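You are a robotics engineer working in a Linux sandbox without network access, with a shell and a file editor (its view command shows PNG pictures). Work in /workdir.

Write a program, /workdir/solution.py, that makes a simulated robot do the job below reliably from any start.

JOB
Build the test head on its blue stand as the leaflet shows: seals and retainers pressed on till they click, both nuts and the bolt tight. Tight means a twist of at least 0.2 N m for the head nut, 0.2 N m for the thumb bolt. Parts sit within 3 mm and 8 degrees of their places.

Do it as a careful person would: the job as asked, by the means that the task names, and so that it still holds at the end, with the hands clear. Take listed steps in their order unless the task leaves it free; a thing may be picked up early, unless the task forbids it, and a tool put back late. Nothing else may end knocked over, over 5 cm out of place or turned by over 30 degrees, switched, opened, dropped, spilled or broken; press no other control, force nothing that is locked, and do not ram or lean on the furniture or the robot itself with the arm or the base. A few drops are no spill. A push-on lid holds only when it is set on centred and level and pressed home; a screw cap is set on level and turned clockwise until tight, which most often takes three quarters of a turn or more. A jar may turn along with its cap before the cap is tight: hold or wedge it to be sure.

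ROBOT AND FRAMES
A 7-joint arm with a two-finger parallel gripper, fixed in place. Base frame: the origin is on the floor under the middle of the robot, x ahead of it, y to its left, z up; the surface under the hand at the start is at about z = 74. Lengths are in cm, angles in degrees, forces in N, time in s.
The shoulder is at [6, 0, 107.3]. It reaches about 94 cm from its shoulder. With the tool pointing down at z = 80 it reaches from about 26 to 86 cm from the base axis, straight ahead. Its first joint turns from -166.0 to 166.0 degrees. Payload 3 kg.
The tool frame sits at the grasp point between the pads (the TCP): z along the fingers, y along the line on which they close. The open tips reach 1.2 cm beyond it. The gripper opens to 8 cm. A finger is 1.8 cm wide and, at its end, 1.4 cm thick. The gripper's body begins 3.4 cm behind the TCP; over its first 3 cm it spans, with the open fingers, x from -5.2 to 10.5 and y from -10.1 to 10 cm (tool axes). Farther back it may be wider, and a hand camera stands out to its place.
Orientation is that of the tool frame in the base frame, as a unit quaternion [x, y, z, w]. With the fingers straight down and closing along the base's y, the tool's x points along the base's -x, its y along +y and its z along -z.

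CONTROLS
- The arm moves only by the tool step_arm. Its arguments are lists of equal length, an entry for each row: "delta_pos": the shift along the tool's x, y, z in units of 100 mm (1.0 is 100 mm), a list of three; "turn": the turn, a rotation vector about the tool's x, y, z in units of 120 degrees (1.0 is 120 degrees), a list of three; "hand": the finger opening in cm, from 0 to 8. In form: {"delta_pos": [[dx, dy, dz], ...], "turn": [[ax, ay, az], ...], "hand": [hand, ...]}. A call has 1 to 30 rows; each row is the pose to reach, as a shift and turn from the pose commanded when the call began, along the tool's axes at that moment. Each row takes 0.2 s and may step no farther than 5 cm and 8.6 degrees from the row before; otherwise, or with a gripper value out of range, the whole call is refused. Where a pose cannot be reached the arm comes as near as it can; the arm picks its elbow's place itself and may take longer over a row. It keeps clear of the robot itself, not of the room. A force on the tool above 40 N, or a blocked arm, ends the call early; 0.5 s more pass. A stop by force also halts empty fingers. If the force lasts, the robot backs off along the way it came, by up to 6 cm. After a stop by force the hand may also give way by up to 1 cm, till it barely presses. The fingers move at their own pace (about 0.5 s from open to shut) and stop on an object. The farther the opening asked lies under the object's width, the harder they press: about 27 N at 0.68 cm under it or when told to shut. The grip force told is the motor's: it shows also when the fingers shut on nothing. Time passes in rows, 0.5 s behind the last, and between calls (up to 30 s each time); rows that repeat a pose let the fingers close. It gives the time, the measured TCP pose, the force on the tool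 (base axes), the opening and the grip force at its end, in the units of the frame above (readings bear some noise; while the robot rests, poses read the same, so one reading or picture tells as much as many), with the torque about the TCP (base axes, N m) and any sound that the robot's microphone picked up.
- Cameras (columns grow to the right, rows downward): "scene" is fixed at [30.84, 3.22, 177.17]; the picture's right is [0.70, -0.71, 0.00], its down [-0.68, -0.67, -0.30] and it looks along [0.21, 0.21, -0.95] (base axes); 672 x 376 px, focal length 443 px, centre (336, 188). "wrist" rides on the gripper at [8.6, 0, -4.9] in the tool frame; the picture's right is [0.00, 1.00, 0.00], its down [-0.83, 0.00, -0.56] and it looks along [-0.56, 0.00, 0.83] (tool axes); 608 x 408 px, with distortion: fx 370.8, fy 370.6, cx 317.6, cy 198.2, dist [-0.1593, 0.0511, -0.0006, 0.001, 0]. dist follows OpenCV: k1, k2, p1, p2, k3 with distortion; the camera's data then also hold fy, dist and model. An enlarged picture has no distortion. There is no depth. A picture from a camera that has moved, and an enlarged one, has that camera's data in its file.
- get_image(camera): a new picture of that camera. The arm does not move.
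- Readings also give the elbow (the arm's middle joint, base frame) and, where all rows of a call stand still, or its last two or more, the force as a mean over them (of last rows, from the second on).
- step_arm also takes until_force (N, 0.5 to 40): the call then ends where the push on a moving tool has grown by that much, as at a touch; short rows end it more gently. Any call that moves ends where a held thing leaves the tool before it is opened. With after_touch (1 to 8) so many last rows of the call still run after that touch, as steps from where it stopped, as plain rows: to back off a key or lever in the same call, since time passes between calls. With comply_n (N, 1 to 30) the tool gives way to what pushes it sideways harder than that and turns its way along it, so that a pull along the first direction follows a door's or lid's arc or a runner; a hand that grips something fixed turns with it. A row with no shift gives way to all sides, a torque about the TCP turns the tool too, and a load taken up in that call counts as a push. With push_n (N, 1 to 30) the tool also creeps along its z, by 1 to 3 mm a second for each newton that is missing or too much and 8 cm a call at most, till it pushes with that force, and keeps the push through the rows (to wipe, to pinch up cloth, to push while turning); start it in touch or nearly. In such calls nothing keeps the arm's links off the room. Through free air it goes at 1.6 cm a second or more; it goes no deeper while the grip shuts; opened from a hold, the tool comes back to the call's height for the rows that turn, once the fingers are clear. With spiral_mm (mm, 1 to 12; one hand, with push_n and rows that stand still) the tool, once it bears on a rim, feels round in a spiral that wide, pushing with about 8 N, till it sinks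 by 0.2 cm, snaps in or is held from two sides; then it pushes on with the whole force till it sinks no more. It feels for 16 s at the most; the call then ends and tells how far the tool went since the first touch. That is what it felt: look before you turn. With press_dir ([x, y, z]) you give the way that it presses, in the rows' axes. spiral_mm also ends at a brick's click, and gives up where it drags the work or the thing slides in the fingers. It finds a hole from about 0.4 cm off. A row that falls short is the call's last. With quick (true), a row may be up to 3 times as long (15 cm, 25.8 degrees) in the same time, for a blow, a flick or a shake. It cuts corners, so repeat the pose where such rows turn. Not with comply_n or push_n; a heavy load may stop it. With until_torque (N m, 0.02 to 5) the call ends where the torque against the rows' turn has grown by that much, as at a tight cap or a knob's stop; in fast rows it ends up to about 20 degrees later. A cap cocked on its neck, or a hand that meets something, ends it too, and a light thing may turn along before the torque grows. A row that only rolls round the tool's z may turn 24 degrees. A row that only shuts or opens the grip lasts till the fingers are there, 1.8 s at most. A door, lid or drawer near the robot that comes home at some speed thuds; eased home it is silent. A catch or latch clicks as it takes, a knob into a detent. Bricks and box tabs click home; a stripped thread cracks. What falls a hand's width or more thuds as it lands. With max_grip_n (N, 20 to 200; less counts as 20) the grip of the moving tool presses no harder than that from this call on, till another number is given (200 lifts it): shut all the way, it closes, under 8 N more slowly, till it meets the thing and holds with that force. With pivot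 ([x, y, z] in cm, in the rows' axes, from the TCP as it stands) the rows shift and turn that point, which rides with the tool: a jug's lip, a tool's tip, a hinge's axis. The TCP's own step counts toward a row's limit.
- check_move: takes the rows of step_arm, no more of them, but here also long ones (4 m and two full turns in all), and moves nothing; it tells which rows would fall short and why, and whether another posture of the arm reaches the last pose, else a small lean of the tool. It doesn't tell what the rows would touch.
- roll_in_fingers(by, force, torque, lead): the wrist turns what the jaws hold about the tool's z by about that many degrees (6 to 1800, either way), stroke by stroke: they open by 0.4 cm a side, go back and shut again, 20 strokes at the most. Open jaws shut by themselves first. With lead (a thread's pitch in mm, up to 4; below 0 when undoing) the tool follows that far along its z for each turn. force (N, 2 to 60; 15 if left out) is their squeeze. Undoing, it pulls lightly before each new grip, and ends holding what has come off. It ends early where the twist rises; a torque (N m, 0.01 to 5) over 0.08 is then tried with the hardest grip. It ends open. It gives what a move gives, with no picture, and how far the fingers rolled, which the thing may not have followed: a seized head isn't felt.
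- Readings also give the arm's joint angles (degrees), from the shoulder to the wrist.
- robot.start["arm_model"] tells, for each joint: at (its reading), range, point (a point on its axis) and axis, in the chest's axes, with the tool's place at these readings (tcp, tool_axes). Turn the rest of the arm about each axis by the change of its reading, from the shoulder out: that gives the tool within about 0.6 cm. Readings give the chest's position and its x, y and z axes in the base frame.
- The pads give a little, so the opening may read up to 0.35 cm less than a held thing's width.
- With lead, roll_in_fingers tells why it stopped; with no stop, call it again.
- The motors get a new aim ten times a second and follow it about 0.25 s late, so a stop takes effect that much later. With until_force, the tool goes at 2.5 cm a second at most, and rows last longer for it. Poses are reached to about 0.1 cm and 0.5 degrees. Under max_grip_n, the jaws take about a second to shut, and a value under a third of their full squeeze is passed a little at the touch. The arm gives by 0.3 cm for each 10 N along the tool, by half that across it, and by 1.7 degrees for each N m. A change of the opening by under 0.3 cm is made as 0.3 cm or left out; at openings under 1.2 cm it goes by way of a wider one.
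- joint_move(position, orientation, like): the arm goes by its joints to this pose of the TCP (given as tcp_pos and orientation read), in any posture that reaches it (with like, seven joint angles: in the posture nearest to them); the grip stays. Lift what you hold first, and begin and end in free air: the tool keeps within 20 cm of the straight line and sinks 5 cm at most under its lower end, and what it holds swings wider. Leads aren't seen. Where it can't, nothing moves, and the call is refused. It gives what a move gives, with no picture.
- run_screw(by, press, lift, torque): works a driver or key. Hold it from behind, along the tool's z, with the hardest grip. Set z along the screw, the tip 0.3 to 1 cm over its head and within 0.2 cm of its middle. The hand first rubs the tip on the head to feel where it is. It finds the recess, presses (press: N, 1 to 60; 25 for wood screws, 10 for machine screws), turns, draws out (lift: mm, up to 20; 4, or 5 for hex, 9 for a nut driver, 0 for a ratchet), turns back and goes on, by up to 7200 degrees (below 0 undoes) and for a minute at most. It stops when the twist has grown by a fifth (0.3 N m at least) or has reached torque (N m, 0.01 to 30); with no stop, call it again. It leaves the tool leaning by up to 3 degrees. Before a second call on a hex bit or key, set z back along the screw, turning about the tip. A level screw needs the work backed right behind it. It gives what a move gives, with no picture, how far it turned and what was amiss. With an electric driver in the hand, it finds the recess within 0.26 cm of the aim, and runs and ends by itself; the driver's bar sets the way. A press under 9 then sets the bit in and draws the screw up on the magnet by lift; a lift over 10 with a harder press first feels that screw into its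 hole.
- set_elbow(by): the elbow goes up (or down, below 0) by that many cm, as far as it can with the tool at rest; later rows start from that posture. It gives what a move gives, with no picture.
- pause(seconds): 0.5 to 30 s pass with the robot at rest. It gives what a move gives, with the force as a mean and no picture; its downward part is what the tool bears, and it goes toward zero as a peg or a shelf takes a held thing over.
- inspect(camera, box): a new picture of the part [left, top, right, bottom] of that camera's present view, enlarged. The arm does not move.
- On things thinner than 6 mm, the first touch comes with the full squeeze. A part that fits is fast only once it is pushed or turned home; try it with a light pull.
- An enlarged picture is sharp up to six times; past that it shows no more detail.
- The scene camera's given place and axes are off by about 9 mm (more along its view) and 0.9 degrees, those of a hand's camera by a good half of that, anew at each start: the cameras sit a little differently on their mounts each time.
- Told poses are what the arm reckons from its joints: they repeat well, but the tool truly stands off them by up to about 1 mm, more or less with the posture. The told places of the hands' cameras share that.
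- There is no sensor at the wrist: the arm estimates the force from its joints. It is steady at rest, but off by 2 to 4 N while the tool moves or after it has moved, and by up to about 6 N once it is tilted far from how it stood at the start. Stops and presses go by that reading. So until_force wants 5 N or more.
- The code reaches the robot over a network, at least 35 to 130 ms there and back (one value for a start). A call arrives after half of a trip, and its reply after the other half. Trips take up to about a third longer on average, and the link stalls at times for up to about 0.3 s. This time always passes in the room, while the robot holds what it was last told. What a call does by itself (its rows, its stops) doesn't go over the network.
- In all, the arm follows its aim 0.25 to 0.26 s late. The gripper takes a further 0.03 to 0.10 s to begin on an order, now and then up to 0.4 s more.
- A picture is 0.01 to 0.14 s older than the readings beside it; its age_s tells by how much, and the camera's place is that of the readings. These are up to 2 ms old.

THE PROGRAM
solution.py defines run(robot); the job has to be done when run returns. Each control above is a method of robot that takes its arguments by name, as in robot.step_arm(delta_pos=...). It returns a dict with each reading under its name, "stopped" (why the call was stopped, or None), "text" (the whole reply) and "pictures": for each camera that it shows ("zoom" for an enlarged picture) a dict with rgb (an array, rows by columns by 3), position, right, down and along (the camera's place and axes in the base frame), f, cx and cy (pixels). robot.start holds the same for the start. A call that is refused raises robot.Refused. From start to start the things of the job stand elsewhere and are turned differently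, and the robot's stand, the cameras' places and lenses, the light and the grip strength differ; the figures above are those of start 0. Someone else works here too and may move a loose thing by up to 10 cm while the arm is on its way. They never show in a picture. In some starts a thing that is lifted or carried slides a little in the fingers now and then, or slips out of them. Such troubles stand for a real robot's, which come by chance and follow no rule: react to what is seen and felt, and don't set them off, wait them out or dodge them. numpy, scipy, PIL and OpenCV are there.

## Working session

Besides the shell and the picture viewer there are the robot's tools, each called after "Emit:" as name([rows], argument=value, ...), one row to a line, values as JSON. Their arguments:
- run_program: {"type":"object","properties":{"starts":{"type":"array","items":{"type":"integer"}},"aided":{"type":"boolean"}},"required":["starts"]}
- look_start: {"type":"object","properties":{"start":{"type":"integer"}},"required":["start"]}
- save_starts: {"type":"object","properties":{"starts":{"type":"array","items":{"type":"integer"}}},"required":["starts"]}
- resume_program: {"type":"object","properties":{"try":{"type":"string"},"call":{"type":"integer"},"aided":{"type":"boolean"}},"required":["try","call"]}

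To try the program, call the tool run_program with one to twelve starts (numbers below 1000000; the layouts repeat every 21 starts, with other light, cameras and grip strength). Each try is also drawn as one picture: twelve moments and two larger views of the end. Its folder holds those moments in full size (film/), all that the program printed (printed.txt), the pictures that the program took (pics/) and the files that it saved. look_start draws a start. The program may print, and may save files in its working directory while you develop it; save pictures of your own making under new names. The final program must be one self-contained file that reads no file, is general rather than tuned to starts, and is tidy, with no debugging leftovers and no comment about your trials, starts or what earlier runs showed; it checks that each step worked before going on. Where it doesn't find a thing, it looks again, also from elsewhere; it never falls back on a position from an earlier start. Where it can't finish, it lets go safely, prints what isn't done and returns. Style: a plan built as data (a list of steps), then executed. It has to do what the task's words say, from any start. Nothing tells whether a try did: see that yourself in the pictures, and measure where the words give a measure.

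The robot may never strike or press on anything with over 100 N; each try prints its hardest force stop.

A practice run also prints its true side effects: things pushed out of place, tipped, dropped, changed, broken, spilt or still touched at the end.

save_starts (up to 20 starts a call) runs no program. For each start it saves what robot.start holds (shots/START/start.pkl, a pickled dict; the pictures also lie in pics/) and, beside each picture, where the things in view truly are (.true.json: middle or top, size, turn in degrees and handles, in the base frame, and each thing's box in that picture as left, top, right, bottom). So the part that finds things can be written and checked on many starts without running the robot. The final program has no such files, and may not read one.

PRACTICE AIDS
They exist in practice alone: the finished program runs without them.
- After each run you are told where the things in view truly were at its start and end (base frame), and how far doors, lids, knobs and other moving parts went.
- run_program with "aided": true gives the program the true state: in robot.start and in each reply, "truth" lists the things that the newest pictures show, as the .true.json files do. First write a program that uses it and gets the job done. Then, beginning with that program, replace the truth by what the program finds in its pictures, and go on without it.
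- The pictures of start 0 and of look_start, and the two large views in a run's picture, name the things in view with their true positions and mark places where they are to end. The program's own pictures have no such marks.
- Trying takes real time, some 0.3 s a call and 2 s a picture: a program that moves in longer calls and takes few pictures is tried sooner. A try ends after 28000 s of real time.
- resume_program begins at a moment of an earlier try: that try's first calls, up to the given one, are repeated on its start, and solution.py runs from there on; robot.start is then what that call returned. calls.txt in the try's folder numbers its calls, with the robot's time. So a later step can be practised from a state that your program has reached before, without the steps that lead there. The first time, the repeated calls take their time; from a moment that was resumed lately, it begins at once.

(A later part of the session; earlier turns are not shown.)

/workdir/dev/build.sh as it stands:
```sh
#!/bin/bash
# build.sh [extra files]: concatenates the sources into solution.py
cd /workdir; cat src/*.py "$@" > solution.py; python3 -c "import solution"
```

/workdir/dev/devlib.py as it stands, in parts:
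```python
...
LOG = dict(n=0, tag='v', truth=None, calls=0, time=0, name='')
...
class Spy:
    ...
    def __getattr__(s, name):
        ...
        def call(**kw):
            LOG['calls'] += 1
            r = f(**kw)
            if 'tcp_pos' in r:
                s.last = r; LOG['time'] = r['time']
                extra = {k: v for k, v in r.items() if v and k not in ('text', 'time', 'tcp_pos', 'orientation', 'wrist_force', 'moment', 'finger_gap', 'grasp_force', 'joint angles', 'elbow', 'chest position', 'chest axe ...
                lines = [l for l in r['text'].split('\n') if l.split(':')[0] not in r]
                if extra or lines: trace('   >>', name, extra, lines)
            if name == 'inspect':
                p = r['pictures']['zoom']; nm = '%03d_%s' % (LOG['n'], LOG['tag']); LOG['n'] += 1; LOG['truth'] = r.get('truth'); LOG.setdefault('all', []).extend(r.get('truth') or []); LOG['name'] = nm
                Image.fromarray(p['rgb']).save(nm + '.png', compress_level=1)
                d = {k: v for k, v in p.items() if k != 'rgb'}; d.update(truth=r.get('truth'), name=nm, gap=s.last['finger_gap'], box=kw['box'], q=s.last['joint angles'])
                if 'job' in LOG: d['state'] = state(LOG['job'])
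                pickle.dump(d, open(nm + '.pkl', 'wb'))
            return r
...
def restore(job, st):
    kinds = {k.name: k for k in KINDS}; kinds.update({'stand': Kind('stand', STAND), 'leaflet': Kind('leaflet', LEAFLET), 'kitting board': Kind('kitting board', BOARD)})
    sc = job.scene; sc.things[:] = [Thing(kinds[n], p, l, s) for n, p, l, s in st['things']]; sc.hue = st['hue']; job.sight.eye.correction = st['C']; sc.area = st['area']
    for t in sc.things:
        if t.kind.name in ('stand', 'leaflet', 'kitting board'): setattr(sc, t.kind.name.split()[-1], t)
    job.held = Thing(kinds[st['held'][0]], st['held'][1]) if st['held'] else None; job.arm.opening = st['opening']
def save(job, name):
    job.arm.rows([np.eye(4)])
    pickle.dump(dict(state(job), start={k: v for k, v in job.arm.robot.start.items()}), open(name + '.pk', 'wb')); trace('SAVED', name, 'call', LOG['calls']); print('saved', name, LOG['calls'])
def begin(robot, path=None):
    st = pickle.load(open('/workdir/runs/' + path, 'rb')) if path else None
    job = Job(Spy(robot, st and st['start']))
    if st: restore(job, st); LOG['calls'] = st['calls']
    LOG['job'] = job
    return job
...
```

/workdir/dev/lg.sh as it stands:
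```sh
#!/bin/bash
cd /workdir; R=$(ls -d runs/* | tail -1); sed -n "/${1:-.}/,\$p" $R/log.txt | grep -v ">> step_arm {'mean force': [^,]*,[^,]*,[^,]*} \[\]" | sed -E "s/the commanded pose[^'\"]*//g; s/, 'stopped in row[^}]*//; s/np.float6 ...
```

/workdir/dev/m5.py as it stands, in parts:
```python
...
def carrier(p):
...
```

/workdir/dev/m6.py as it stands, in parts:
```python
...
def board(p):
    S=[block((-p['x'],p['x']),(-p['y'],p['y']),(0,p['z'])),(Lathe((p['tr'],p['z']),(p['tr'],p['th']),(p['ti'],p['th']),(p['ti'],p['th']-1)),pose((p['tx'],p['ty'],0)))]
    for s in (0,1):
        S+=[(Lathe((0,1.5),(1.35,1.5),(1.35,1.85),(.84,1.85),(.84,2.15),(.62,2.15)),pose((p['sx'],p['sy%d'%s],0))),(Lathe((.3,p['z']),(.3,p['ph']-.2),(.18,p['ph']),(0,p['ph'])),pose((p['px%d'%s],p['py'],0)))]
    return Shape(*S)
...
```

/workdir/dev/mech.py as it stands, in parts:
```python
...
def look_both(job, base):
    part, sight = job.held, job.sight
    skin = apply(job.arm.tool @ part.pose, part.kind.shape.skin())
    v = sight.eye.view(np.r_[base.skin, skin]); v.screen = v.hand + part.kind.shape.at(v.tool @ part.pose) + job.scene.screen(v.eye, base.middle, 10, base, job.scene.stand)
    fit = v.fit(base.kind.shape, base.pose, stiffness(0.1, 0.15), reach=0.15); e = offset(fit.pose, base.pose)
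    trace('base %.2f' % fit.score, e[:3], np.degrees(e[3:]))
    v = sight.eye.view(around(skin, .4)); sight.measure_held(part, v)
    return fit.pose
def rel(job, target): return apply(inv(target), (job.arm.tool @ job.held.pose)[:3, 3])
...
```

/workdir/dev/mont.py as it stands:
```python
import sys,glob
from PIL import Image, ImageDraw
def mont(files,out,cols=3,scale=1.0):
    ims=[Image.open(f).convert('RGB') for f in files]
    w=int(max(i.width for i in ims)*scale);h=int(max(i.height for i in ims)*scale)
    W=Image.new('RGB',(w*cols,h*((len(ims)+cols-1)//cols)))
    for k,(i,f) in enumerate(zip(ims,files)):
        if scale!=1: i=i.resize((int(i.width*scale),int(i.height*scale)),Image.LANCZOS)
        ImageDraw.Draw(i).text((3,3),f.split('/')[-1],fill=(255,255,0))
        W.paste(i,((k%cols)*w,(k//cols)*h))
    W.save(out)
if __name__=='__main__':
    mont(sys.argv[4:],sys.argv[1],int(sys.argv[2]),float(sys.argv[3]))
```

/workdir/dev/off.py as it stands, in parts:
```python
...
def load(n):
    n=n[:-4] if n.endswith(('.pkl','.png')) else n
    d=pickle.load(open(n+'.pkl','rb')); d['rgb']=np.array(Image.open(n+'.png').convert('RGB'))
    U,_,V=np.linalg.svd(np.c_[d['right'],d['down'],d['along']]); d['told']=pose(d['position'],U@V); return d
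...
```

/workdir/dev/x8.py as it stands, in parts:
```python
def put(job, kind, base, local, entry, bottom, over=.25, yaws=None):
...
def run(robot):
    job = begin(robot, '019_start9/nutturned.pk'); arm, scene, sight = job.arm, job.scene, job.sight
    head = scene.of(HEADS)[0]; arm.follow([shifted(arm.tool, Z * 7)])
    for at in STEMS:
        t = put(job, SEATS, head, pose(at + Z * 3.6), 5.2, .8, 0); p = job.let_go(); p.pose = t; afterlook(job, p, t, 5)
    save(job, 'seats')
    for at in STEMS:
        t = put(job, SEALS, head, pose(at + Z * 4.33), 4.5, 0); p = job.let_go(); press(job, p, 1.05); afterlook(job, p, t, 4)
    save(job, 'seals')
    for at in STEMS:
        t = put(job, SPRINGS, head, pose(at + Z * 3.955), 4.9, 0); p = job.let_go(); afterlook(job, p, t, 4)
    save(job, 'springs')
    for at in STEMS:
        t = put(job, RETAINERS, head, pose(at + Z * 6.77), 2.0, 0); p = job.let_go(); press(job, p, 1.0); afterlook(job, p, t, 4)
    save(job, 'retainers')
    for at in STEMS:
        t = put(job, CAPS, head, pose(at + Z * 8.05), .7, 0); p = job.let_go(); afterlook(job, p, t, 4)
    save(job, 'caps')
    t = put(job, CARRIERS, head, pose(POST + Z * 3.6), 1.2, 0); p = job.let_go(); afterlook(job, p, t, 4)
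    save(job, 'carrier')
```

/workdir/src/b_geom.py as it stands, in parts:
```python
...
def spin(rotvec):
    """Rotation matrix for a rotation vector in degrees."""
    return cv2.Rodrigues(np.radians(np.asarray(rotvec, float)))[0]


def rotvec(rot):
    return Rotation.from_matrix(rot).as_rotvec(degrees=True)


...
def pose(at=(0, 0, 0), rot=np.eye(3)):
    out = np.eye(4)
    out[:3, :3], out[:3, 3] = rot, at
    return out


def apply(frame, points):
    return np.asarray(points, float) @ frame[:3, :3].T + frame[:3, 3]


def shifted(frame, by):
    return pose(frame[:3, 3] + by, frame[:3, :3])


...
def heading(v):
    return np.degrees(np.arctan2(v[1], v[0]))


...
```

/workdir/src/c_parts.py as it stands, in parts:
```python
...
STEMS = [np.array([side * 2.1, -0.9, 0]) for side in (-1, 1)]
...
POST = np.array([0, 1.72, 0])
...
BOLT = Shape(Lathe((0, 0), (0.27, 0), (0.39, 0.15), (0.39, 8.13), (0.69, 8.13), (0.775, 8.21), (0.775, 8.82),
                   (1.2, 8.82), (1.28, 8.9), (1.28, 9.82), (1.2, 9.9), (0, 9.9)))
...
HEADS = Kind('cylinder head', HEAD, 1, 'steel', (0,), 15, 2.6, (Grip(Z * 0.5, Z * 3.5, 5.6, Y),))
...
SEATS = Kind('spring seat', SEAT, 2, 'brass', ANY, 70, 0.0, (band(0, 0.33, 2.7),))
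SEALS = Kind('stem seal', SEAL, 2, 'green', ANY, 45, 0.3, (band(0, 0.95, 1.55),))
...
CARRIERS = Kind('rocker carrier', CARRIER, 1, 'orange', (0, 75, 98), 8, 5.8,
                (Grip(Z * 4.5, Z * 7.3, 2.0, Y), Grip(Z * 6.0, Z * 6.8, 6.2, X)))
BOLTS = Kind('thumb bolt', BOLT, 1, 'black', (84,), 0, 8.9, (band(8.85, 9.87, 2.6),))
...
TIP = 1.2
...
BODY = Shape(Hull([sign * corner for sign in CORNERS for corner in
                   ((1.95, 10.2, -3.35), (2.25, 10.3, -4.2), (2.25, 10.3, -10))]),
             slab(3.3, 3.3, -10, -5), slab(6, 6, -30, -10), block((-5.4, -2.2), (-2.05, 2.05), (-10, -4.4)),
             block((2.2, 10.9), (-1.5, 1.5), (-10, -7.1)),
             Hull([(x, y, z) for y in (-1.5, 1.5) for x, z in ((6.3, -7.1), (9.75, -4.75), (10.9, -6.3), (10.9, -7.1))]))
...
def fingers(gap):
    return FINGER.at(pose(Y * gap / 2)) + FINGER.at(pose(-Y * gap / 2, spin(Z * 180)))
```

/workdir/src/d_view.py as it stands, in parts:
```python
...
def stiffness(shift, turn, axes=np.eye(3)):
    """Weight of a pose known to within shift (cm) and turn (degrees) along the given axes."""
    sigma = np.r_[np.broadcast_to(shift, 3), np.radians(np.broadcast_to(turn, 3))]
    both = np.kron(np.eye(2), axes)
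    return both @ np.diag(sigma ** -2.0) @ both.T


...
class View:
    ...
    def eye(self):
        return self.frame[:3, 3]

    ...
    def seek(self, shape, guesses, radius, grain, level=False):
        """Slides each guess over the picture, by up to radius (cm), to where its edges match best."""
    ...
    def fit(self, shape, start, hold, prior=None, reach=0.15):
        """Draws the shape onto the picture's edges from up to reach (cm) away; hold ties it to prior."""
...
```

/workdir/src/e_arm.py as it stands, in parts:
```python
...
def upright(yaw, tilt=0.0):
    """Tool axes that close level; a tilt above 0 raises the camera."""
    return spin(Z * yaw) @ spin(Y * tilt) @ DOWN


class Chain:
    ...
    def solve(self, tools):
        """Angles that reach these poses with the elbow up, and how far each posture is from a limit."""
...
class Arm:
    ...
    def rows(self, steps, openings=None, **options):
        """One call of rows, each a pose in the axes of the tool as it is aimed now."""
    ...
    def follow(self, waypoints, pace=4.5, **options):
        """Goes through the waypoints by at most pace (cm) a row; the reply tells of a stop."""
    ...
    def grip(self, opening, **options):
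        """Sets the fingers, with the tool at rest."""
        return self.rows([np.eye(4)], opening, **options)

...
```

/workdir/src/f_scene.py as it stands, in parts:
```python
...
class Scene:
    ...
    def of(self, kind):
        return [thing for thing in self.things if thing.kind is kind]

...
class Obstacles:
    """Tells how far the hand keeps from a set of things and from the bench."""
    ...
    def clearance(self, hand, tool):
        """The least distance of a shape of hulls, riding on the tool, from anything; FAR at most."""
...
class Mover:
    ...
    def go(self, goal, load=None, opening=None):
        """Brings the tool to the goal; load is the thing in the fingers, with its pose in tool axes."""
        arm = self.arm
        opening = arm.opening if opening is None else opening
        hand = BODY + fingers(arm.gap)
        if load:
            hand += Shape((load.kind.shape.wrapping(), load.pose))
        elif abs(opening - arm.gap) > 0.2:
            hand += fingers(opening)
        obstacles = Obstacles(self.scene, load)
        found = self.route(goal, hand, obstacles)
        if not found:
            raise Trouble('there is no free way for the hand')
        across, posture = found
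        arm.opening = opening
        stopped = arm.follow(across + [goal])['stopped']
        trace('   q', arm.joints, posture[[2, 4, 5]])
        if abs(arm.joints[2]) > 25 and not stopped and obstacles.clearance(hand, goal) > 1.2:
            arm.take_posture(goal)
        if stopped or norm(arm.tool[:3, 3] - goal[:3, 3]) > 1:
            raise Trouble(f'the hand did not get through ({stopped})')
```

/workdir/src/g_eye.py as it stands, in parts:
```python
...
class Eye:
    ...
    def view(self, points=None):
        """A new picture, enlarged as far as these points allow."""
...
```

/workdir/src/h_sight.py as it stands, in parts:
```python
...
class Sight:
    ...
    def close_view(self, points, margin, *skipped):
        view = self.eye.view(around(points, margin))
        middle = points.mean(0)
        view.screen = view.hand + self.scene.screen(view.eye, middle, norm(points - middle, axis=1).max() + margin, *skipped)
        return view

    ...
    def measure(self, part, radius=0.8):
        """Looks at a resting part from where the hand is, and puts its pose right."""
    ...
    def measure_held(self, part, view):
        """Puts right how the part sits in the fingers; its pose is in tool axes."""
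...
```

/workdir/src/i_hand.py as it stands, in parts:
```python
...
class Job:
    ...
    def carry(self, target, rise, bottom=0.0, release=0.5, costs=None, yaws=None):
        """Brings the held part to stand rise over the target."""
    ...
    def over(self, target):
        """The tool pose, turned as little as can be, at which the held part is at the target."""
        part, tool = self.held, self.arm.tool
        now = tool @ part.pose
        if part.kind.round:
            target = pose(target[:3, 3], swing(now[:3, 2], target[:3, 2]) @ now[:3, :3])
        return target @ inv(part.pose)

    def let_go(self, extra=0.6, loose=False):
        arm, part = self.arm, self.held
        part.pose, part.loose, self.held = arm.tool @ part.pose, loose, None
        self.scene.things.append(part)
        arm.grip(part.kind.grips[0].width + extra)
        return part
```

Emit:
resume_program(try="019_start9", call=198, aided=true)

```text
start 9: the program crashed; ended at 503 s after 53 calls; force stops 0; side effects: none; picture: runs/023_start9/film.png
truly, at the start (base frame, cm): bright intake valve middle [17.5, 41.1, 78.5], turned 57.0 degrees; black exhaust valve middle [12.7, 58.9, 78.5], turned -165.0 degrees; cylinder head middle [31.6, 58.0, 76.4], turned -53.0 degrees; spring seat middle [35.0, 26.9, 75.8], turned -45.0 degrees; valve spring middle [43.0, 9.3, 75.6], turned -149.0 degrees; lash cap middle [43.2, 54.2, 74.5], turned 164.0 degrees; spring seat middle [39.2, 31.1, 75.8], turned -45.0 degrees; valve spring middle [54.8, 1.4, 75.6], turned -2.0 degrees; lash cap middle [59.6, 11.5, 74.5], turned 98.0 degrees; rocker carrier middle [67.9, 18.1, 77.7], turned -139.0 degrees; stem seal middle [57.1, 23.8, 75.3], turned -57.0 degrees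; spring retainer middle [15.5, 34.7, 74.5], turned 94.0 degrees; head nut middle [22.8, 74.4, 74.7], turned -160.0 degrees; stem seal middle [23.0, 29.1, 74.5], turned -139.0 degrees; spring retainer middle [67.1, 30.8, 74.5], turned -4.0 degrees; head nut middle [6.8, 60.6, 74.7], turned -34.0 degrees
truly, at the end (base frame, cm): bright intake valve middle [24.7, 49.0, 81.8], turned 51.0 degrees; black exhaust valve middle [27.7, 46.0, 81.8], turned 180.0 degrees; cylinder head middle [26.8, 48.2, 80.0], turned -45.0 degrees; spring seat middle [24.7, 49.0, 81.5], turned -5.0 degrees; valve spring middle [43.0, 9.3, 75.6], turned -149.0 degrees; lash cap middle [43.2, 54.2, 74.5], turned 164.0 degrees; spring seat middle [27.7, 46.0, 81.5], turned 1.0 degrees; valve spring middle [54.8, 1.4, 75.6], turned -2.0 degrees; lash cap middle [59.6, 11.5, 74.5], turned 98.0 degrees; spring retainer middle [15.5, 34.7, 74.5], turned 94.0 degrees; head nut middle [22.8, 74.4, 74.7], turned -160.0 degrees; stem seal middle [24.7, 49.0, 82.5], turned -127.0 degrees; head nut middle [31.5, 43.4, 80.3], turned 179.0 degrees; thumb bolt middle [45.3, 22.7, 75.7], turned -163.0 degrees; leaflet middle [45.7, 74.8, 87.3], turned -50.0 degrees; kitting board middle [47.0, 26.2, 76.9], turned -45.0 degrees
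saved seats 230
Traceback (most recent call last):
  File "solution.py", line 1426, in run
    t = put(job, SEALS, head, pose(at + Z * 4.33), 4.5, 0); p = job.let_go(); press(job, p, 1.05); afterlook(job, p, t, 4)
  File "solution.py", line 1405, in put
    fetch(job, kind)
    ~~~~~^^^^^^^^^^^
  File "solution.py", line 1376, in fetch
    job.take(part, *g, kind.grips[0].width); assert job.arm.gap > .3; return part
    ~~~~~~~~^^^^^^^^^^^^^^^^^^^^^^^^^^^^^^^
TypeError: Value after * must be an iterable, not NoneType
```

```bash
cd /workdir; dev/lg.sh . 200 | grep -v -E 'at grasp|lifted|as was asked'
```

```text
[200 432 ]    q [ 55.8   8.5 -11.3 156.7   7.   15.   -2.2] [ 0.    0.01 14.97]
[201 432 000] measure spring seat 0.50 [ 0.15  0.03 -0.02] lean 0.1
[204 436 000] gripped 2.57 38.3 [ 1.2 -0.1  1.4]
[205 438 000] carry yaw 30.026076104780486 free 0.21
[206 442 000]    q [ 73.8  12.8  -4.9 133.    1.6  34.   -7.1] [ 0.   -0.13 36.83]
[207 442 001] base 0.69 [-0.1   0.04 -0.03] [ 0.01 -0.08  0.04]
[208 442 002] held spring seat 0.60 [ 0.02 -0.08  0.02] [ 0.15 -0.31  0.  ]
[210 448 002] down [-0.02  0.01  0.83] [ 1.4 -0.1  0.7]
[214 450 004] stands 0.75 [0.04 0.04 0.04] lean 0.2 [('spring seat', [81.2, 81.9], 0), ('spring seat', [75.5, 76.2], 0)]
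[215 454 004]    q [ 59.8  15.3 -14.8 145.4  12.   20.3  -5.6] [ 0.    0.   32.63]
[216 454 005] measure spring seat 0.48 [ 0.03  0.07 -0.03] lean 0.1
[219 457 005] gripped 2.57 36.1 [0.3 0.6 1.4]
[220 459 005] carry yaw 40.43103796591788 free 0.31
[221 462 005]    q [ 69.7  10.6  -5.  135.9   1.3  33.3 -21.8] [ 0.   -0.76 35.85]
[222 462 006] base 0.66 [-0.07  0.06 -0.04] [-0.05 -0.14  0.03]
[223 462 007] held spring seat 0.61 [ 0.01 -0.03  0.  ] [-0.02 -0.33  0.  ]
[225 468 007] down [-0.03  0.02  0.81] [-0.5  1.1  1.3]
[229 471 009] stands 0.76 [0.02 0.03 0.04] lean 0.2 [('spring seat', [81.2, 81.9], 0), ('spring seat', [81.2, 81.9], 0)]
[230 472 009] SAVED seats call 230
[231 475 009]    q [ 69.4   5.4  -8.3 166.4   5.8   8.3  -4.5] [ 0.    0.   30.22]
[232 475 010] measure stem seal 0.47 [-0.01  0.04  0.02] lean 0.0
[235 478 010] gripped 1.46 40.3 [-0.9  0.5  0.6]
[236 480 010] carry yaw 29.83867806995181 free 0.32
[237 483 010]    q [ 79.1  12.9 -10.  132.5   3.9  35.   -8.6] [ 0.   -0.05 37.44]
[238 483 011] base 0.71 [-0.1   0.02 -0.03] [ 0.01 -0.09  0.04]
[239 483 012] held stem seal 0.61 [-0.03 -0.07  0.07] [ 0.02 -0.18  0.  ]
[241 489 012] down [-0.08  0.02  0.06] [ 0.5  6.7 -4.2]
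[246 495 013] touch 9.07 [-0.1  0.3  1.2]
[247 497 013] push 10 9.06 [-1.1 -3.2 10.2] 0.93
[248 499 013] push 18 9.05 [-2.1 -6.1 17.3] 0.93
[249 501 013] push 28 9.05 [-3.4 -7.4 27.8] 0.96
[251 503 014] stands 0.64 [0.01 0.03 0.11] lean 0.1 [('stem seal', [81.9, 83.0], 0)]
```

```bash
cd /workdir; sed -n '/^\[239/,$p' runs/023_start9/log.txt | cut -c1-600; python3 dev/mont.py /tmp/m.png 3 0.85 runs/023_start9/00[2-4]*.png runs/023_start9/01[2-4]*.png
```

```text
[239 483 012] held stem seal 0.61 [-0.03 -0.07  0.07] [ 0.02 -0.18  0.  ]
[241 489 012]    >> step_arm {'stopped': "stopped in row 21: the force on the tool changed by as much as was asked; the commanded pose now lies on the row's line, as far along as the tool got", 'heard': 'snap', 'stopped in row 21': "the force on the tool changed by as much as was asked; the commanded pose now lies on the row's line, as far along as the tool got"} []
[241 489 012] down [-0.08  0.02  0.06] [ 0.5  6.7 -4.2]
[243 490 013]    >> step_arm {'mean force': [0.31, 0.4, 1.34]} []
[245 492 013]    >> step_arm {'mean force': [0.3, 0.22, -0.31]} []
[246 495 013]    >> step_arm {'stopped': "stopped in row 7: the force on the tool changed by as much as was asked; the commanded pose now lies on the row's line, as far along as the tool got", 'stopped in row 7': "the force on the tool changed by as much as was asked; the commanded pose now lies on the row's line, as far along as the tool got"} []
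[246 495 013] touch 9.07 [-0.1  0.3  1.2]
[247 497 013]    >> step_arm {'mean force': [-1.07, -3.13, 9.71]} []
[247 497 013] push 10 9.06 [-1.1 -3.2 10.2] 0.93
[248 499 013]    >> step_arm {'mean force': [-2.1, -6.22, 17.28]} []
[248 499 013] push 18 9.05 [-2.1 -6.1 17.3] 0.93
[249 501 013]    >> step_arm {'mean force': [-3.18, -7.94, 27.04]} []
[249 501 013] push 28 9.05 [-3.4 -7.4 27.8] 0.96
[251 503 014] stands 0.64 [0.01 0.03 0.11] lean 0.1 [('stem seal', [81.9, 83.0], 0)]
```

View /tmp/m.png

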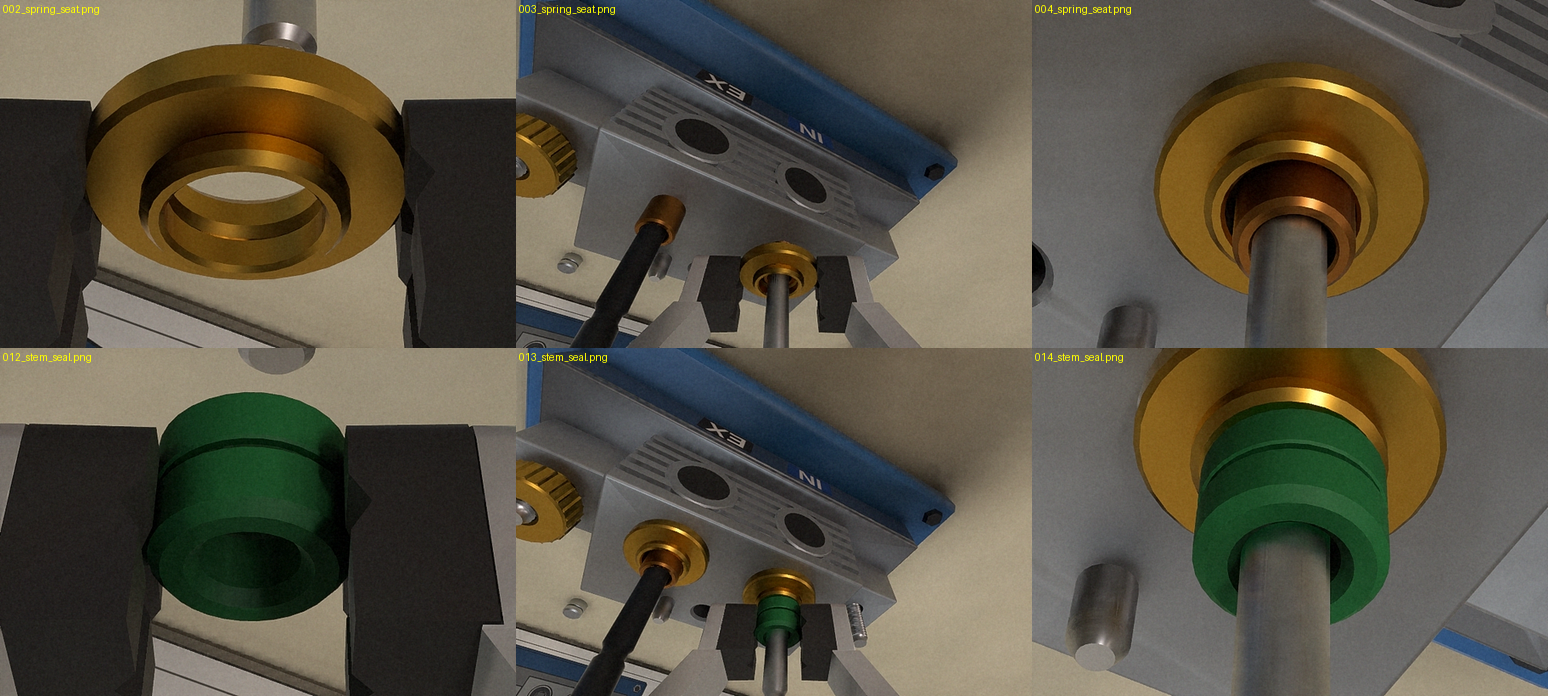

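```bash
cd /workdir; python3 - <<'E'
s=open('dev/x8.py').read()
s=s.replace("019_start9/nutturned.pk","023_start9/seats.pk").replace("; arm.follow([shifted(arm.tool, Z * 7)])","; SEALS.tips = .6")
a=s.index("    for at in STEMS:\n        t = put(job, SEATS"); b=s.index("    for at in STEMS:\n        t = put(job, SEALS")
s=s[:a]+s[b:]
open('dev/x8.py','w').write(s)
s=open('dev/devlib.py').read()
s=s.replace("and not k.startswith('joints allow')}","and not k.startswith(('joints allow', 'stopped in', 'mean force', 'stops so'))}\n                if 'stopped' in extra: extra['stopped'] = extra['stopped'].split(';')[0].replace('the force on the tool changed by as much as was asked', 'FORCE').replace('stopped in ', '')")
open('dev/devlib.py','w').write(s)
E
sed -i "s/trace('   q', arm.joints, posture\[\[2, 4, 5\]\])/abs(arm.joints - posture).max() > 20 and trace('   q', arm.joints, posture[[2, 4, 5]])/" src/f_scene.py
dev/build.sh dev/devlib.py dev/mech.py dev/x8.py
```

```text
(no output)
```

Emit:
resume_program(try="023_start9", call=230, aided=true)

```text
start 9: the program crashed; ended at 502 s after 21 calls; force stops 0; side effects: none; picture: runs/024_start9/film.png
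truly, at the start (base frame, cm): bright intake valve middle [17.5, 41.1, 78.5], turned 57.0 degrees; black exhaust valve middle [12.7, 58.9, 78.5], turned -165.0 degrees; cylinder head middle [31.6, 58.0, 76.4], turned -53.0 degrees; spring seat middle [35.0, 26.9, 75.8], turned -45.0 degrees; valve spring middle [43.0, 9.3, 75.6], turned -149.0 degrees; lash cap middle [43.2, 54.2, 74.5], turned 164.0 degrees; spring seat middle [39.2, 31.1, 75.8], turned -45.0 degrees; valve spring middle [54.8, 1.4, 75.6], turned -2.0 degrees; lash cap middle [59.6, 11.5, 74.5], turned 98.0 degrees; rocker carrier middle [67.9, 18.1, 77.7], turned -139.0 degrees; stem seal middle [57.1, 23.8, 75.3], turned -57.0 degrees; spring retainer middle [15.5, 34.7, 74.5], turned 94.0 degrees; head nut middle [22.8, 74.4, 74.7], turned -160.0 degrees; stem seal middle [23.0, 29.1, 74.5], turned -139.0 degrees; spring retainer middle [67.1, 30.8, 74.5], turned -4.0 degrees; head nut middle [6.8, 60.6, 74.7], turned -34.0 degrees
truly, at the end (base frame, cm): bright intake valve middle [24.7, 49.0, 81.8], turned 52.0 degrees; black exhaust valve middle [27.7, 46.0, 81.8], turned 180.0 degrees; cylinder head middle [26.8, 48.2, 80.0], turned -45.0 degrees; spring seat middle [24.7, 48.9, 81.6], turned -9.0 degrees; valve spring middle [43.0, 9.3, 75.6], turned -149.0 degrees; lash cap middle [43.2, 54.2, 74.5], turned 164.0 degrees; spring seat middle [27.7, 46.0, 81.5], turned 0.0 degrees; valve spring middle [54.8, 1.4, 75.6], turned -2.0 degrees; lash cap middle [59.6, 11.5, 74.5], turned 98.0 degrees; spring retainer middle [15.5, 34.7, 74.5], turned 94.0 degrees; head nut middle [22.8, 74.4, 74.7], turned -160.0 degrees; stem seal middle [24.7, 49.0, 82.5], turned -151.0 degrees; head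 nut middle [31.5, 43.4, 80.3], turned 179.0 degrees; thumb bolt middle [45.3, 22.7, 75.7], turned -163.0 degrees; leaflet middle [45.7, 74.8, 87.3], turned -50.0 degrees; kitting board middle [47.0, 26.2, 76.9], turned -45.0 degrees
Traceback (most recent call last):
  File "solution.py", line 1424, in run
    t = put(job, SEALS, head, pose(at + Z * 4.33), 4.5, 0); p = job.let_go(); press(job, p, 1.05); afterlook(job, p, t, 4)
  File "solution.py", line 1406, in put
    fetch(job, kind)
    ~~~~~^^^^^^^^^^^
  File "solution.py", line 1377, in fetch
    job.take(part, *g, kind.grips[0].width); assert job.arm.gap > .3; return part
    ~~~~~~~~^^^^^^^^^^^^^^^^^^^^^^^^^^^^^^^
TypeError: Value after * must be an iterable, not NoneType
```

```bash
cd /workdir; dev/lg.sh . 160 | grep -v -E 'at grasp|lifted|base 0'
```

```text
[231 475 ]    q [ 69.5   4.5  -9.1 166.5   4.6   9.1  -4.3] [ 0.    0.   30.13]
[232 475 000] measure stem seal 0.48 [-0.01  0.04  0.01] lean 0.0
[235 479 000] gripped 1.43 38.9 [-0.5  0.5 -0.7]
[236 480 000] carry yaw 29.789277114827655 free 0.41
[239 483 002] held stem seal 0.58 [-0.02 -0.08  0.08] [ 0.23 -0.27  0.  ]
[241 489 002]    >> step_arm {'stopped': 'row 21: FORCE'} []
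[241 489 002] down [-0.04 -0.04  0.16] [ 0.3 -0.1  0.9]
[246 494 003]    >> step_arm {'stopped': 'row 5: FORCE'} []
[246 494 003] touch 9.18 [-0.5  0.5  1.6]
[247 497 003] push 10 9.15 [-1.4 -2.3  9.7] 0.81
[248 499 003]    >> step_arm {'heard': 'snap'} []
[248 499 003] push 18 9.07 [-2.  -5.4 17.1] 0.81
[249 501 003] push 28 9.06 [-3.4 -9.4 26.9] 0.81
[251 502 004] stands 0.66 [0.03 0.   0.12] lean 0.2 [('stem seal', [81.9, 83.0], 0)]
```

```bash
cd /workdir; cat > dev/offjob.py <<'E'
exec(open('/workdir/dev/off.py').read()); exec(open('/workdir/dev/devlib.py').read())
def trace(*a): print(*a)
class R:
    Refused=Exception
    def __init__(s,st): s.start=st
def offjob(p):
    st=pickle.load(open('/workdir/runs/'+p,'rb')); job=Job(R(st['start'])); restore(job,st); return job
E
cat > /tmp/d.py <<'E'
exec(open('/workdir/dev/offjob.py').read())
job=offjob('023_start9/seats.pk'); p=job.scene.of(SEALS)[0]; print(apply(inv(job.scene.board.pose),p.pose[:3,3]))
ob=Obstacles(job.scene,p)
for y in range(0,180,15):
    tool=job.scene.board.pose@pose(apply(inv(job.scene.board.pose),p.pose[:3,3])+Z*1.8,upright(y)); print(y,ob.clearance(fingers(2),tool),ob.clearance(BODY,tool))
E
python3 /tmp/d.py; grep -n "stem seal" runs/015_start9/log.txt
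```

```text
[8.97 5.37 0.83]
0 -0.38854330854864616 0.20394568685971715
15 -0.24971111686812864 0.20394568685971715
30 -0.5428408401533332 0.20394568685971715
45 -0.7248238009602233 0.20394568685971715
60 -0.3643246615774359 0.20394568685971715
75 -0.13684239123681297 0.20394568685971715
90 0.14553606354914306 -0.517516630707243
105 0.27665594020388085 -0.517516630707243
120 0.01054562468220721 0.20394568685971715
135 -0.19467715800118413 0.20394568685971715
150 -0.5535881365044221 0.20394568685971715
165 -0.6572747855690722 0.20394568685971715
11:[25 40 013]    stem seal [56.88 23.84] 0.65 lean 0
69:[68 85 051]    stem seal [23.09 29.21] 0.76 lean 0
```

```bash
cd /workdir; sed -i 's/    for at in STEMS:\n        t = put(job, SEALS//' dev/x8.py; python3 - <<'E'
s=open('/workdir/dev/x8.py').read()
s=s.replace("    for at in STEMS:\n        t = put(job, SEALS","    for at in STEMS[:1]:\n        t = put(job, SEALS")
open('/workdir/dev/x8.py','w').write(s)
E
dev/build.sh dev/devlib.py dev/mech.py dev/x8.py
```

```text
(no output)
```

Emit:
resume_program(try="023_start9", call=230, aided=true)

```text
start 9: the program ran to its end; ended at 675 s after 145 calls; force stops 0; side effects: none; picture: runs/025_start9/film.png
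truly, at the start (base frame, cm): bright intake valve middle [17.5, 41.1, 78.5], turned 57.0 degrees; black exhaust valve middle [12.7, 58.9, 78.5], turned -165.0 degrees; cylinder head middle [31.6, 58.0, 76.4], turned -53.0 degrees; spring seat middle [35.0, 26.9, 75.8], turned -45.0 degrees; valve spring middle [43.0, 9.3, 75.6], turned -149.0 degrees; lash cap middle [43.2, 54.2, 74.5], turned 164.0 degrees; spring seat middle [39.2, 31.1, 75.8], turned -45.0 degrees; valve spring middle [54.8, 1.4, 75.6], turned -2.0 degrees; lash cap middle [59.6, 11.5, 74.5], turned 98.0 degrees; rocker carrier middle [67.9, 18.1, 77.7], turned -139.0 degrees; stem seal middle [57.1, 23.8, 75.3], turned -57.0 degrees; spring retainer middle [15.5, 34.7, 74.5], turned 94.0 degrees; head nut middle [22.8, 74.4, 74.7], turned -160.0 degrees; stem seal middle [23.0, 29.1, 74.5], turned -139.0 degrees; spring retainer middle [67.1, 30.8, 74.5], turned -4.0 degrees; head nut middle [6.8, 60.6, 74.7], turned -34.0 degrees
truly, at the end (base frame, cm): cylinder head middle [26.8, 48.2, 80.0], turned -45.0 degrees; spring seat middle [24.7, 49.0, 81.5], turned -9.0 degrees; valve spring middle [24.8, 49.0, 83.2], turned -85.0 degrees; lash cap middle [27.6, 46.0, 86.2], turned 160.0 degrees; spring seat middle [27.7, 46.0, 81.5], turned -1.0 degrees; valve spring middle [27.7, 46.0, 83.2], turned 89.0 degrees; lash cap middle [24.7, 49.0, 86.2], turned 153.0 degrees; rocker carrier middle [27.6, 49.0, 84.9], turned -45.0 degrees; stem seal middle [57.1, 23.8, 75.3], turned -57.0 degrees; spring retainer middle [24.7, 49.0, 85.0], turned 109.0 degrees; head nut middle [22.8, 74.4, 74.7], turned -160.0 degrees; spring retainer middle [27.7, 46.0, 85.0], turned 50.0 degrees; head nut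 middle [31.5, 43.4, 80.3], turned 179.0 degrees; thumb bolt middle [45.3, 22.7, 75.7], turned -163.0 degrees; leaflet middle [45.7, 74.8, 87.3], turned -50.0 degrees; kitting board middle [47.0, 26.2, 76.9], turned -45.0 degrees
saved seals 252
saved springs 285
saved retainers 328
saved caps 359
saved carrier 375
```

```bash
cd /workdir; dev/lg.sh "SAVED seals" 160 | grep -v -E 'at grasp|lifted|base 0'
```

```text
[252 503 004] SAVED seals call 252
[253 506 004]    q [ 48.9   7.5 -31.3 158.6  14.5  15.4  -6.3] [ 0.    0.01 28.07]
[255 508 005] measure valve spring 0.44 [ 0.06  0.   -0.01] lean 0.1
[258 512 005] gripped 2.36 43.2 [1.2 1.1 0.4]
[259 514 005] carry yaw 29.235273124535752 free 0.55
[260 518 005]    q [ 43.9  12.   24.8 132.2  -8.8  37.1   1.1] [ 0.  -0.6 39.5]
[262 518 007] held valve spring 0.49 [ 0.02  0.   -0.  ] [-0.12  0.3   0.  ]
[264 524 007]    >> step_arm {'stopped': 'row 23: FORCE'} []
[264 524 007] down [0.01 0.06 0.18] [-0.1  0.3  1.9]
[268 527 009] stands 0.58 [0.1  0.03 0.13] lean 0.1 [('valve spring', [81.6, 84.8], 0), ('valve spring', [74.0, 77.2], 0)]
[270 532 010] measure valve spring 0.48 [ 0.01 -0.02 -0.  ] lean 0.5
[273 536 010] gripped 2.26 39.7 [ 0.   0.7 -0.1]
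[274 538 010] carry yaw 46.890515164826354 free 0.87
[275 543 010]    q [ 36.2  10.2  27.9 135.   -7.5  36.8 -21.9] [ 0.    0.23 36.63]
[278 544 012] held valve spring 0.44 [-0.16 -0.02  0.04] [ 1.7  -5.46  0.52]
[280 551 012]    >> step_arm {'stopped': 'row 23: FORCE'} []
[280 551 012] down [ 0.   -0.    0.16] [0.7 0.6 1.9]
[284 553 014] stands 0.44 [ 0.24 -0.22  0.3 ] lean 3.6 [('valve spring', [81.6, 84.8], 0), ('valve spring', [81.6, 84.8], 0)]
[285 554 014] SAVED springs call 285
[286 557 014]    q [ 66.6   6.9   7.  162.8  -2.9  10.4   6.2] [ 0.    0.   30.98]
[287 557 015] measure spring retainer 0.38 [ 0.    0.08 -0.1 ] lean 0.4
[290 561 015] gripped 2.39 38.8 [0.6 1.2 1.1]
[291 563 015] carry yaw 39.03469848364847 free 0.29
[294 566 017] held spring retainer 0.55 [-0.1  -0.   -0.05] [-0.3  -0.59  0.  ]
[296 570 017]    >> step_arm {'stopped': 'row 11: FORCE'} []
[296 570 017] down [-0.02  0.05  0.24] [0.  1.  1.6]
[301 575 018]    >> step_arm {'stopped': 'row 5: FORCE'} []
[301 575 018] touch 11.69 [0.7 0.1 0.4]
[302 577 018] push 10 11.66 [ 0.9 -0.6 10.2] 0.96
[303 580 018] push 18 11.66 [ 0.6 -1.5 18.2] 0.96
[304 582 018]    >> step_arm {'heard': 'snap'} []
[304 582 018] push 28 11.54 [-1.7 -4.2 27.3] 0.99
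[306 583 019] stands 0.75 [0.04 0.07 0.16] lean 0.1 [('spring retainer', [84.4, 85.5], 0)]
[308 587 020] measure spring retainer 0.36 [ 0.14  0.03 -0.01] lean 0.1
[311 591 020] gripped 2.29 35.5 [-1.2  1.8  1.9]
[312 592 020] carry yaw 39.97139498905466 free 0.27
[315 597 022] held spring retainer 0.57 [ 0.01 -0.04  0.03] [-0.38 -0.4  -0.01]
[317 601 022]    >> step_arm {'stopped': 'row 11: FORCE'} []
[317 601 022] down [-0.01  0.07  0.22] [0.3 1.1 2.9]
[322 606 023]    >> step_arm {'stopped': 'row 5: FORCE'} []
[322 606 023] touch 11.69 [-0.3  0.5  1.3]
[323 608 023] push 10 11.66 [-1.1  0.1  9.8] 0.99
[324 610 023]    >> step_arm {'heard': 'snap'} []
[324 610 023] push 18 11.56 [-2.4 -1.8 16.7] 1.02
[325 613 023] push 28 11.55 [-4.2 -5.1 27.9] 1.02
[327 614 024] stands 0.77 [0.04 0.01 0.17] lean 0.3 [('spring retainer', [84.4, 85.5], 0), ('spring retainer', [84.4, 85.5], 0)]
[328 615 024] SAVED retainers call 328
[330 620 025] measure lash cap 0.48 [0.06 0.02 0.01] lean 0.2
[333 623 025] gripped 1.21 34.7 [0.4 1.5 0.6]
[334 625 025] carry yaw 19.770314102298926 free 0.41
[337 630 027] held lash cap 0.73 [0.07 0.01 0.01] [-0.11  0.16  0.  ]
[339 633 027]    >> step_arm {'stopped': 'row 6: FORCE'} []
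[339 633 027] down [-0.02  0.05  0.17] [0.  1.4 0.9]
[343 636 029] stands 0.78 [0.07 0.08 0.19] lean 0.3 [('lash cap', [74.0, 75.0], 0), ('lash cap', [85.7, 86.7], 0)]
[345 638 030] measure lash cap 0.49 [ 0.17  0.   -0.01] lean 0.2
[348 642 030] gripped 1.15 31.7 [0.9 0.8 0. ]
[349 644 030] carry yaw 19.778359595036648 free 0.38
[352 647 032] held lash cap 0.71 [ 0.05  0.08 -0.01] [ 0.    0.29 -0.  ]
[354 649 032]    >> step_arm {'stopped': 'row 4: FORCE'} []
[354 649 032] down [0.04 0.07 0.54] [0.  1.3 0.9]
[358 652 034] stands 0.23 [0.06 0.25 0.2 ] lean 2.4 [('lash cap', [85.5, 87.0], 15), ('lash cap', [85.7, 86.7], 0)]
[359 653 034] SAVED caps call 359
[361 658 035] measure rocker carrier 0.50 [ 0.09 -0.01 -0.02] lean 0.1
[364 662 035] gripped 1.98 40.7 [-0.2  0.7  0.7]
[365 663 035] carry yaw 89.5859835558557 free 0.55
[368 668 037] held rocker carrier 0.68 [0.02 0.07 0.01] [-0.37 -0.08  0.28]
[370 672 037]    >> step_arm {'stopped': 'row 6: FORCE'} []
[370 672 037] down [0.   0.01 0.63] [-0.2  0.9 -1.5]
[374 674 039] stands 0.32 [-0.09 -0.06  0.68] lean 0.5 [('rocker carrier', [81.2, 88.6], 0)]
[375 675 039] SAVED carrier call 375
```

```bash
cd /workdir; R=runs/025_start9; python3 dev/mont.py /tmp/m.png 4 0.64 $R/009*.png $R/012*.png $R/014*.png $R/017*.png $R/019*.png $R/027*.png $R/029*.png $R/033*.png $R/034*.png $R/036*.png $R/038*.png $R/039*.png
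```

```text
(no output)
```

View /tmp/m.png

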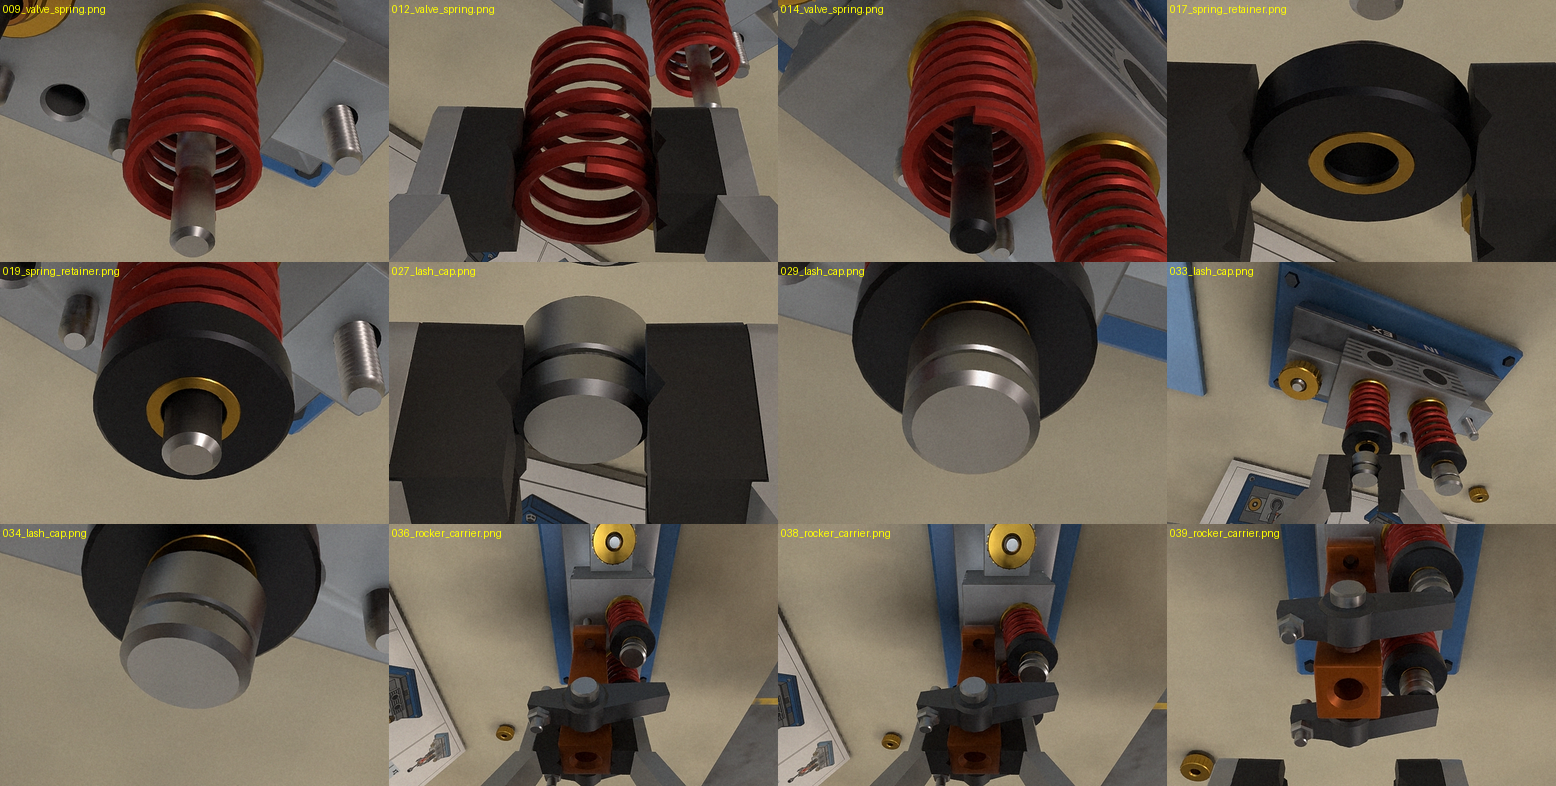

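```bash
cd /workdir; cat > dev/x9.py <<'E'
def rolled(a, z=0): return pose(Z * z, spin(Z * a))
def run(robot):
    job = begin(robot, '025_start9/carrier.pk'); arm, scene, sight = job.arm, job.scene, job.sight
    head = scene.of(HEADS)[0]; car = scene.of(CARRIERS)[0]; car.pose = head.pose @ pose(POST + Z * 3.6); bolt = scene.of(BOLTS)[0]; LOG['tag'] = 'bolt'
    def grasp():
        ax = bolt.pose[:3, 2]; R = upright(heading(ax), 42); knob = apply(bolt.pose, Z * 9.3)
        return pose(knob - R @ (0, 0, .6), R)
    t = grasp(); trace(arm.chain.solve([t]), Obstacles(scene, bolt).clearance(BODY + fingers(3.6), t), t[:3, 2], bolt.pose[:3, 2])
    job.mover.go(t @ pose(-Z * 5), opening=3.6); sight.measure(bolt, 1.2); t = grasp(); sight.eye.view()
    arm.follow([t @ pose(-Z * 1.5)], 2); arm.follow([t], .5, until_force=8); r = arm.grip(0); trace('gripped', arm.gap, arm.force)
    scene.things.remove(bolt); bolt.pose = inv(arm.tool) @ bolt.pose; job.held = bolt
    arm.follow([shifted(arm.tool, Z * 1), shifted(arm.tool, Z * 4)], 1); trace(bolt.pose)
    v = sight.eye.view(); sight.measure_held(bolt, v)
    local = pose(Z * 0)
    job.carry(car.pose @ local, 8.6, 0)
    target = look_both(job, car) @ local
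    arm.follow([job.over(shifted(target, Z * 7.8))], 1); sight.eye.view()
    r = arm.follow([job.over(shifted(target, -Z * 1))], .3, until_force=7); trace('down', rel(job, target), arm.force); sight.eye.view()
    p = job.let_go(); arm.follow([shifted(arm.tool, Z * 3)], 1)
    save(job, 'boltin')
    home = pose((*target[:2, 3], p.pose[2, 3] + 8.75 + TIP), upright(heading(target[:3, 3]) + 45))
    job.mover.go(shifted(home, Z * 4), opening=3.6); 
    def look():
        v = sight.close_view(apply(p.pose, Z * np.c_[[8, 10]]), 1.5, p); f = v.fit(BOLT, v.seek(BOLT, [p.pose], .3, .03)[0].pose, stiffness((.03, .03, .3), .1), p.pose, reach=.08); p.pose = f.pose
        trace('bolt', apply(inv(target), p.pose[:3, 3]), '%.2f' % f.score, arm.force, arm.moment, arm.gap, [(t['foot_top_z'], t['yaw']) for t in LOG['truth'] if 'bolt' in t['name']])
    look(); arm.follow([home], 1)
    for k in range(22):
        home[2, 3] = p.pose[2, 3] + 8.85 + TIP
        arm.rows([inv(arm.tool) @ home @ rolled(a) for a in np.linspace(rotvec((inv(home) @ arm.tool)[:3, :3])[2], -70, 8)[1:]], 3.3); arm.grip(0)
        r = arm.rows([rolled(20 * j + 20, .007 * j) for j in range(7)], until_torque=.35); arm.grip(3.3); look()
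        if r['stopped']: break
    save(job, 'bolt')
E
dev/build.sh dev/devlib.py dev/mech.py dev/x9.py
```

```text
(no output)
```

Emit:
resume_program(try="025_start9", call=375, aided=true)

```text
start 9: the program crashed; ended at 686 s after 9 calls; force stops 0; side effects: none; picture: runs/026_start9/film.png
truly, at the start (base frame, cm): bright intake valve middle [17.5, 41.1, 78.5], turned 57.0 degrees; black exhaust valve middle [12.7, 58.9, 78.5], turned -165.0 degrees; cylinder head middle [31.6, 58.0, 76.4], turned -53.0 degrees; spring seat middle [35.0, 26.9, 75.8], turned -45.0 degrees; valve spring middle [43.0, 9.3, 75.6], turned -149.0 degrees; lash cap middle [43.2, 54.2, 74.5], turned 164.0 degrees; spring seat middle [39.2, 31.1, 75.8], turned -45.0 degrees; valve spring middle [54.8, 1.4, 75.6], turned -2.0 degrees; lash cap middle [59.6, 11.5, 74.5], turned 98.0 degrees; rocker carrier middle [67.9, 18.1, 77.7], turned -139.0 degrees; stem seal middle [57.1, 23.8, 75.3], turned -57.0 degrees; spring retainer middle [15.5, 34.7, 74.5], turned 94.0 degrees; head nut middle [22.8, 74.4, 74.7], turned -160.0 degrees; stem seal middle [23.0, 29.1, 74.5], turned -139.0 degrees; spring retainer middle [67.1, 30.8, 74.5], turned -4.0 degrees; head nut middle [6.8, 60.6, 74.7], turned -34.0 degrees
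truly, at the end (base frame, cm): cylinder head middle [26.8, 48.2, 80.0], turned -45.0 degrees; spring seat middle [24.7, 49.0, 81.5], turned -9.0 degrees; valve spring middle [24.8, 49.0, 83.2], turned -83.0 degrees; lash cap middle [27.7, 46.0, 86.2], turned 174.0 degrees; spring seat middle [27.7, 46.0, 81.5], turned 0.0 degrees; valve spring middle [27.7, 46.0, 83.2], turned 91.0 degrees; lash cap middle [24.8, 49.0, 86.2], turned 153.0 degrees; rocker carrier middle [27.7, 49.0, 84.9], turned -45.0 degrees; stem seal middle [57.1, 23.8, 75.3], turned -57.0 degrees; spring retainer middle [15.5, 34.7, 74.5], turned 94.0 degrees; head nut middle [22.8, 74.4, 74.7], turned -160.0 degrees; spring retainer middle [27.7, 46.0, 85.0], turned 46.0 degrees; head nut middle [31.5, 43.4, 80.3], turned 179.0 degrees; thumb bolt middle [45.5, 22.1, 75.8], turned -169.0 degrees; kitting board middle [47.0, 26.2, 76.9], turned -45.0 degrees
Traceback (most recent call last):
  File "solution.py", line 1418, in run
    job.carry(car.pose @ local, 8.6, 0)
    ~~~~~~~~~^^^^^^^^^^^^^^^^^^^^^^^^^^
  File "solution.py", line 1305, in carry
    self.mover.go(shifted(tool, Z * (rise - bottom)), part)
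    ~~~~~~~~~~~~~^^^^^^^^^^^^^^^^^^^^^^^^^^^^^^^^^^^^^^^^^^
  File "solution.py", line 845, in go
    raise Trouble(f'the hand did not get through ({stopped})')
<run_path>.Trouble: the hand did not get through (stopped in row 5: the held thing left the tool; the commanded pose is now the measured one)
```

```bash
cd /workdir; dev/lg.sh . 200
```

```text
[375 0 ] (array([[ 42.98,  38.03,   0.  , 113.08, -28.79,  65.98, -20.36]]), array([53.98])) 0.28566522077930756 [-0.07 -0.67 -0.74] [0.1  0.99 0.11]
[377 679 000] measure thumb bolt 0.35 [ 0.09 -0.    0.08] lean 84.6
[381 682 001] gripped 2.45 [1.9 2.6 3.9]
[382 684 001] [[ 0.    0.73 -0.68  6.29]
 [ 1.   -0.   -0.   -0.03]
 [-0.   -0.68 -0.73  7.48]
 [ 0.    0.    0.    1.  ]]
[383 684 002] held thumb bolt 0.63 [-0.04  0.09  0.06] [-0.16 -0.33  0.58]
[383 684 002] carry yaw 70.12891311350342 free 0.65
[384 686 002]    >> step_arm {'stopped': 'row 5: the held thing left the tool', 'heard': 'thud'} []
[384 686 002]    q [ 41.4  12.9   3.6 113.2 -26.1  88.5 -31. ] [ 0.   65.08 37.26]
```

```bash
cd /workdir; R=runs/026_start9; python3 dev/mont.py /tmp/m.png 3 0.8 $R/00*.png $R/film/09* $R/film/1*
```

```text
(no output)
```

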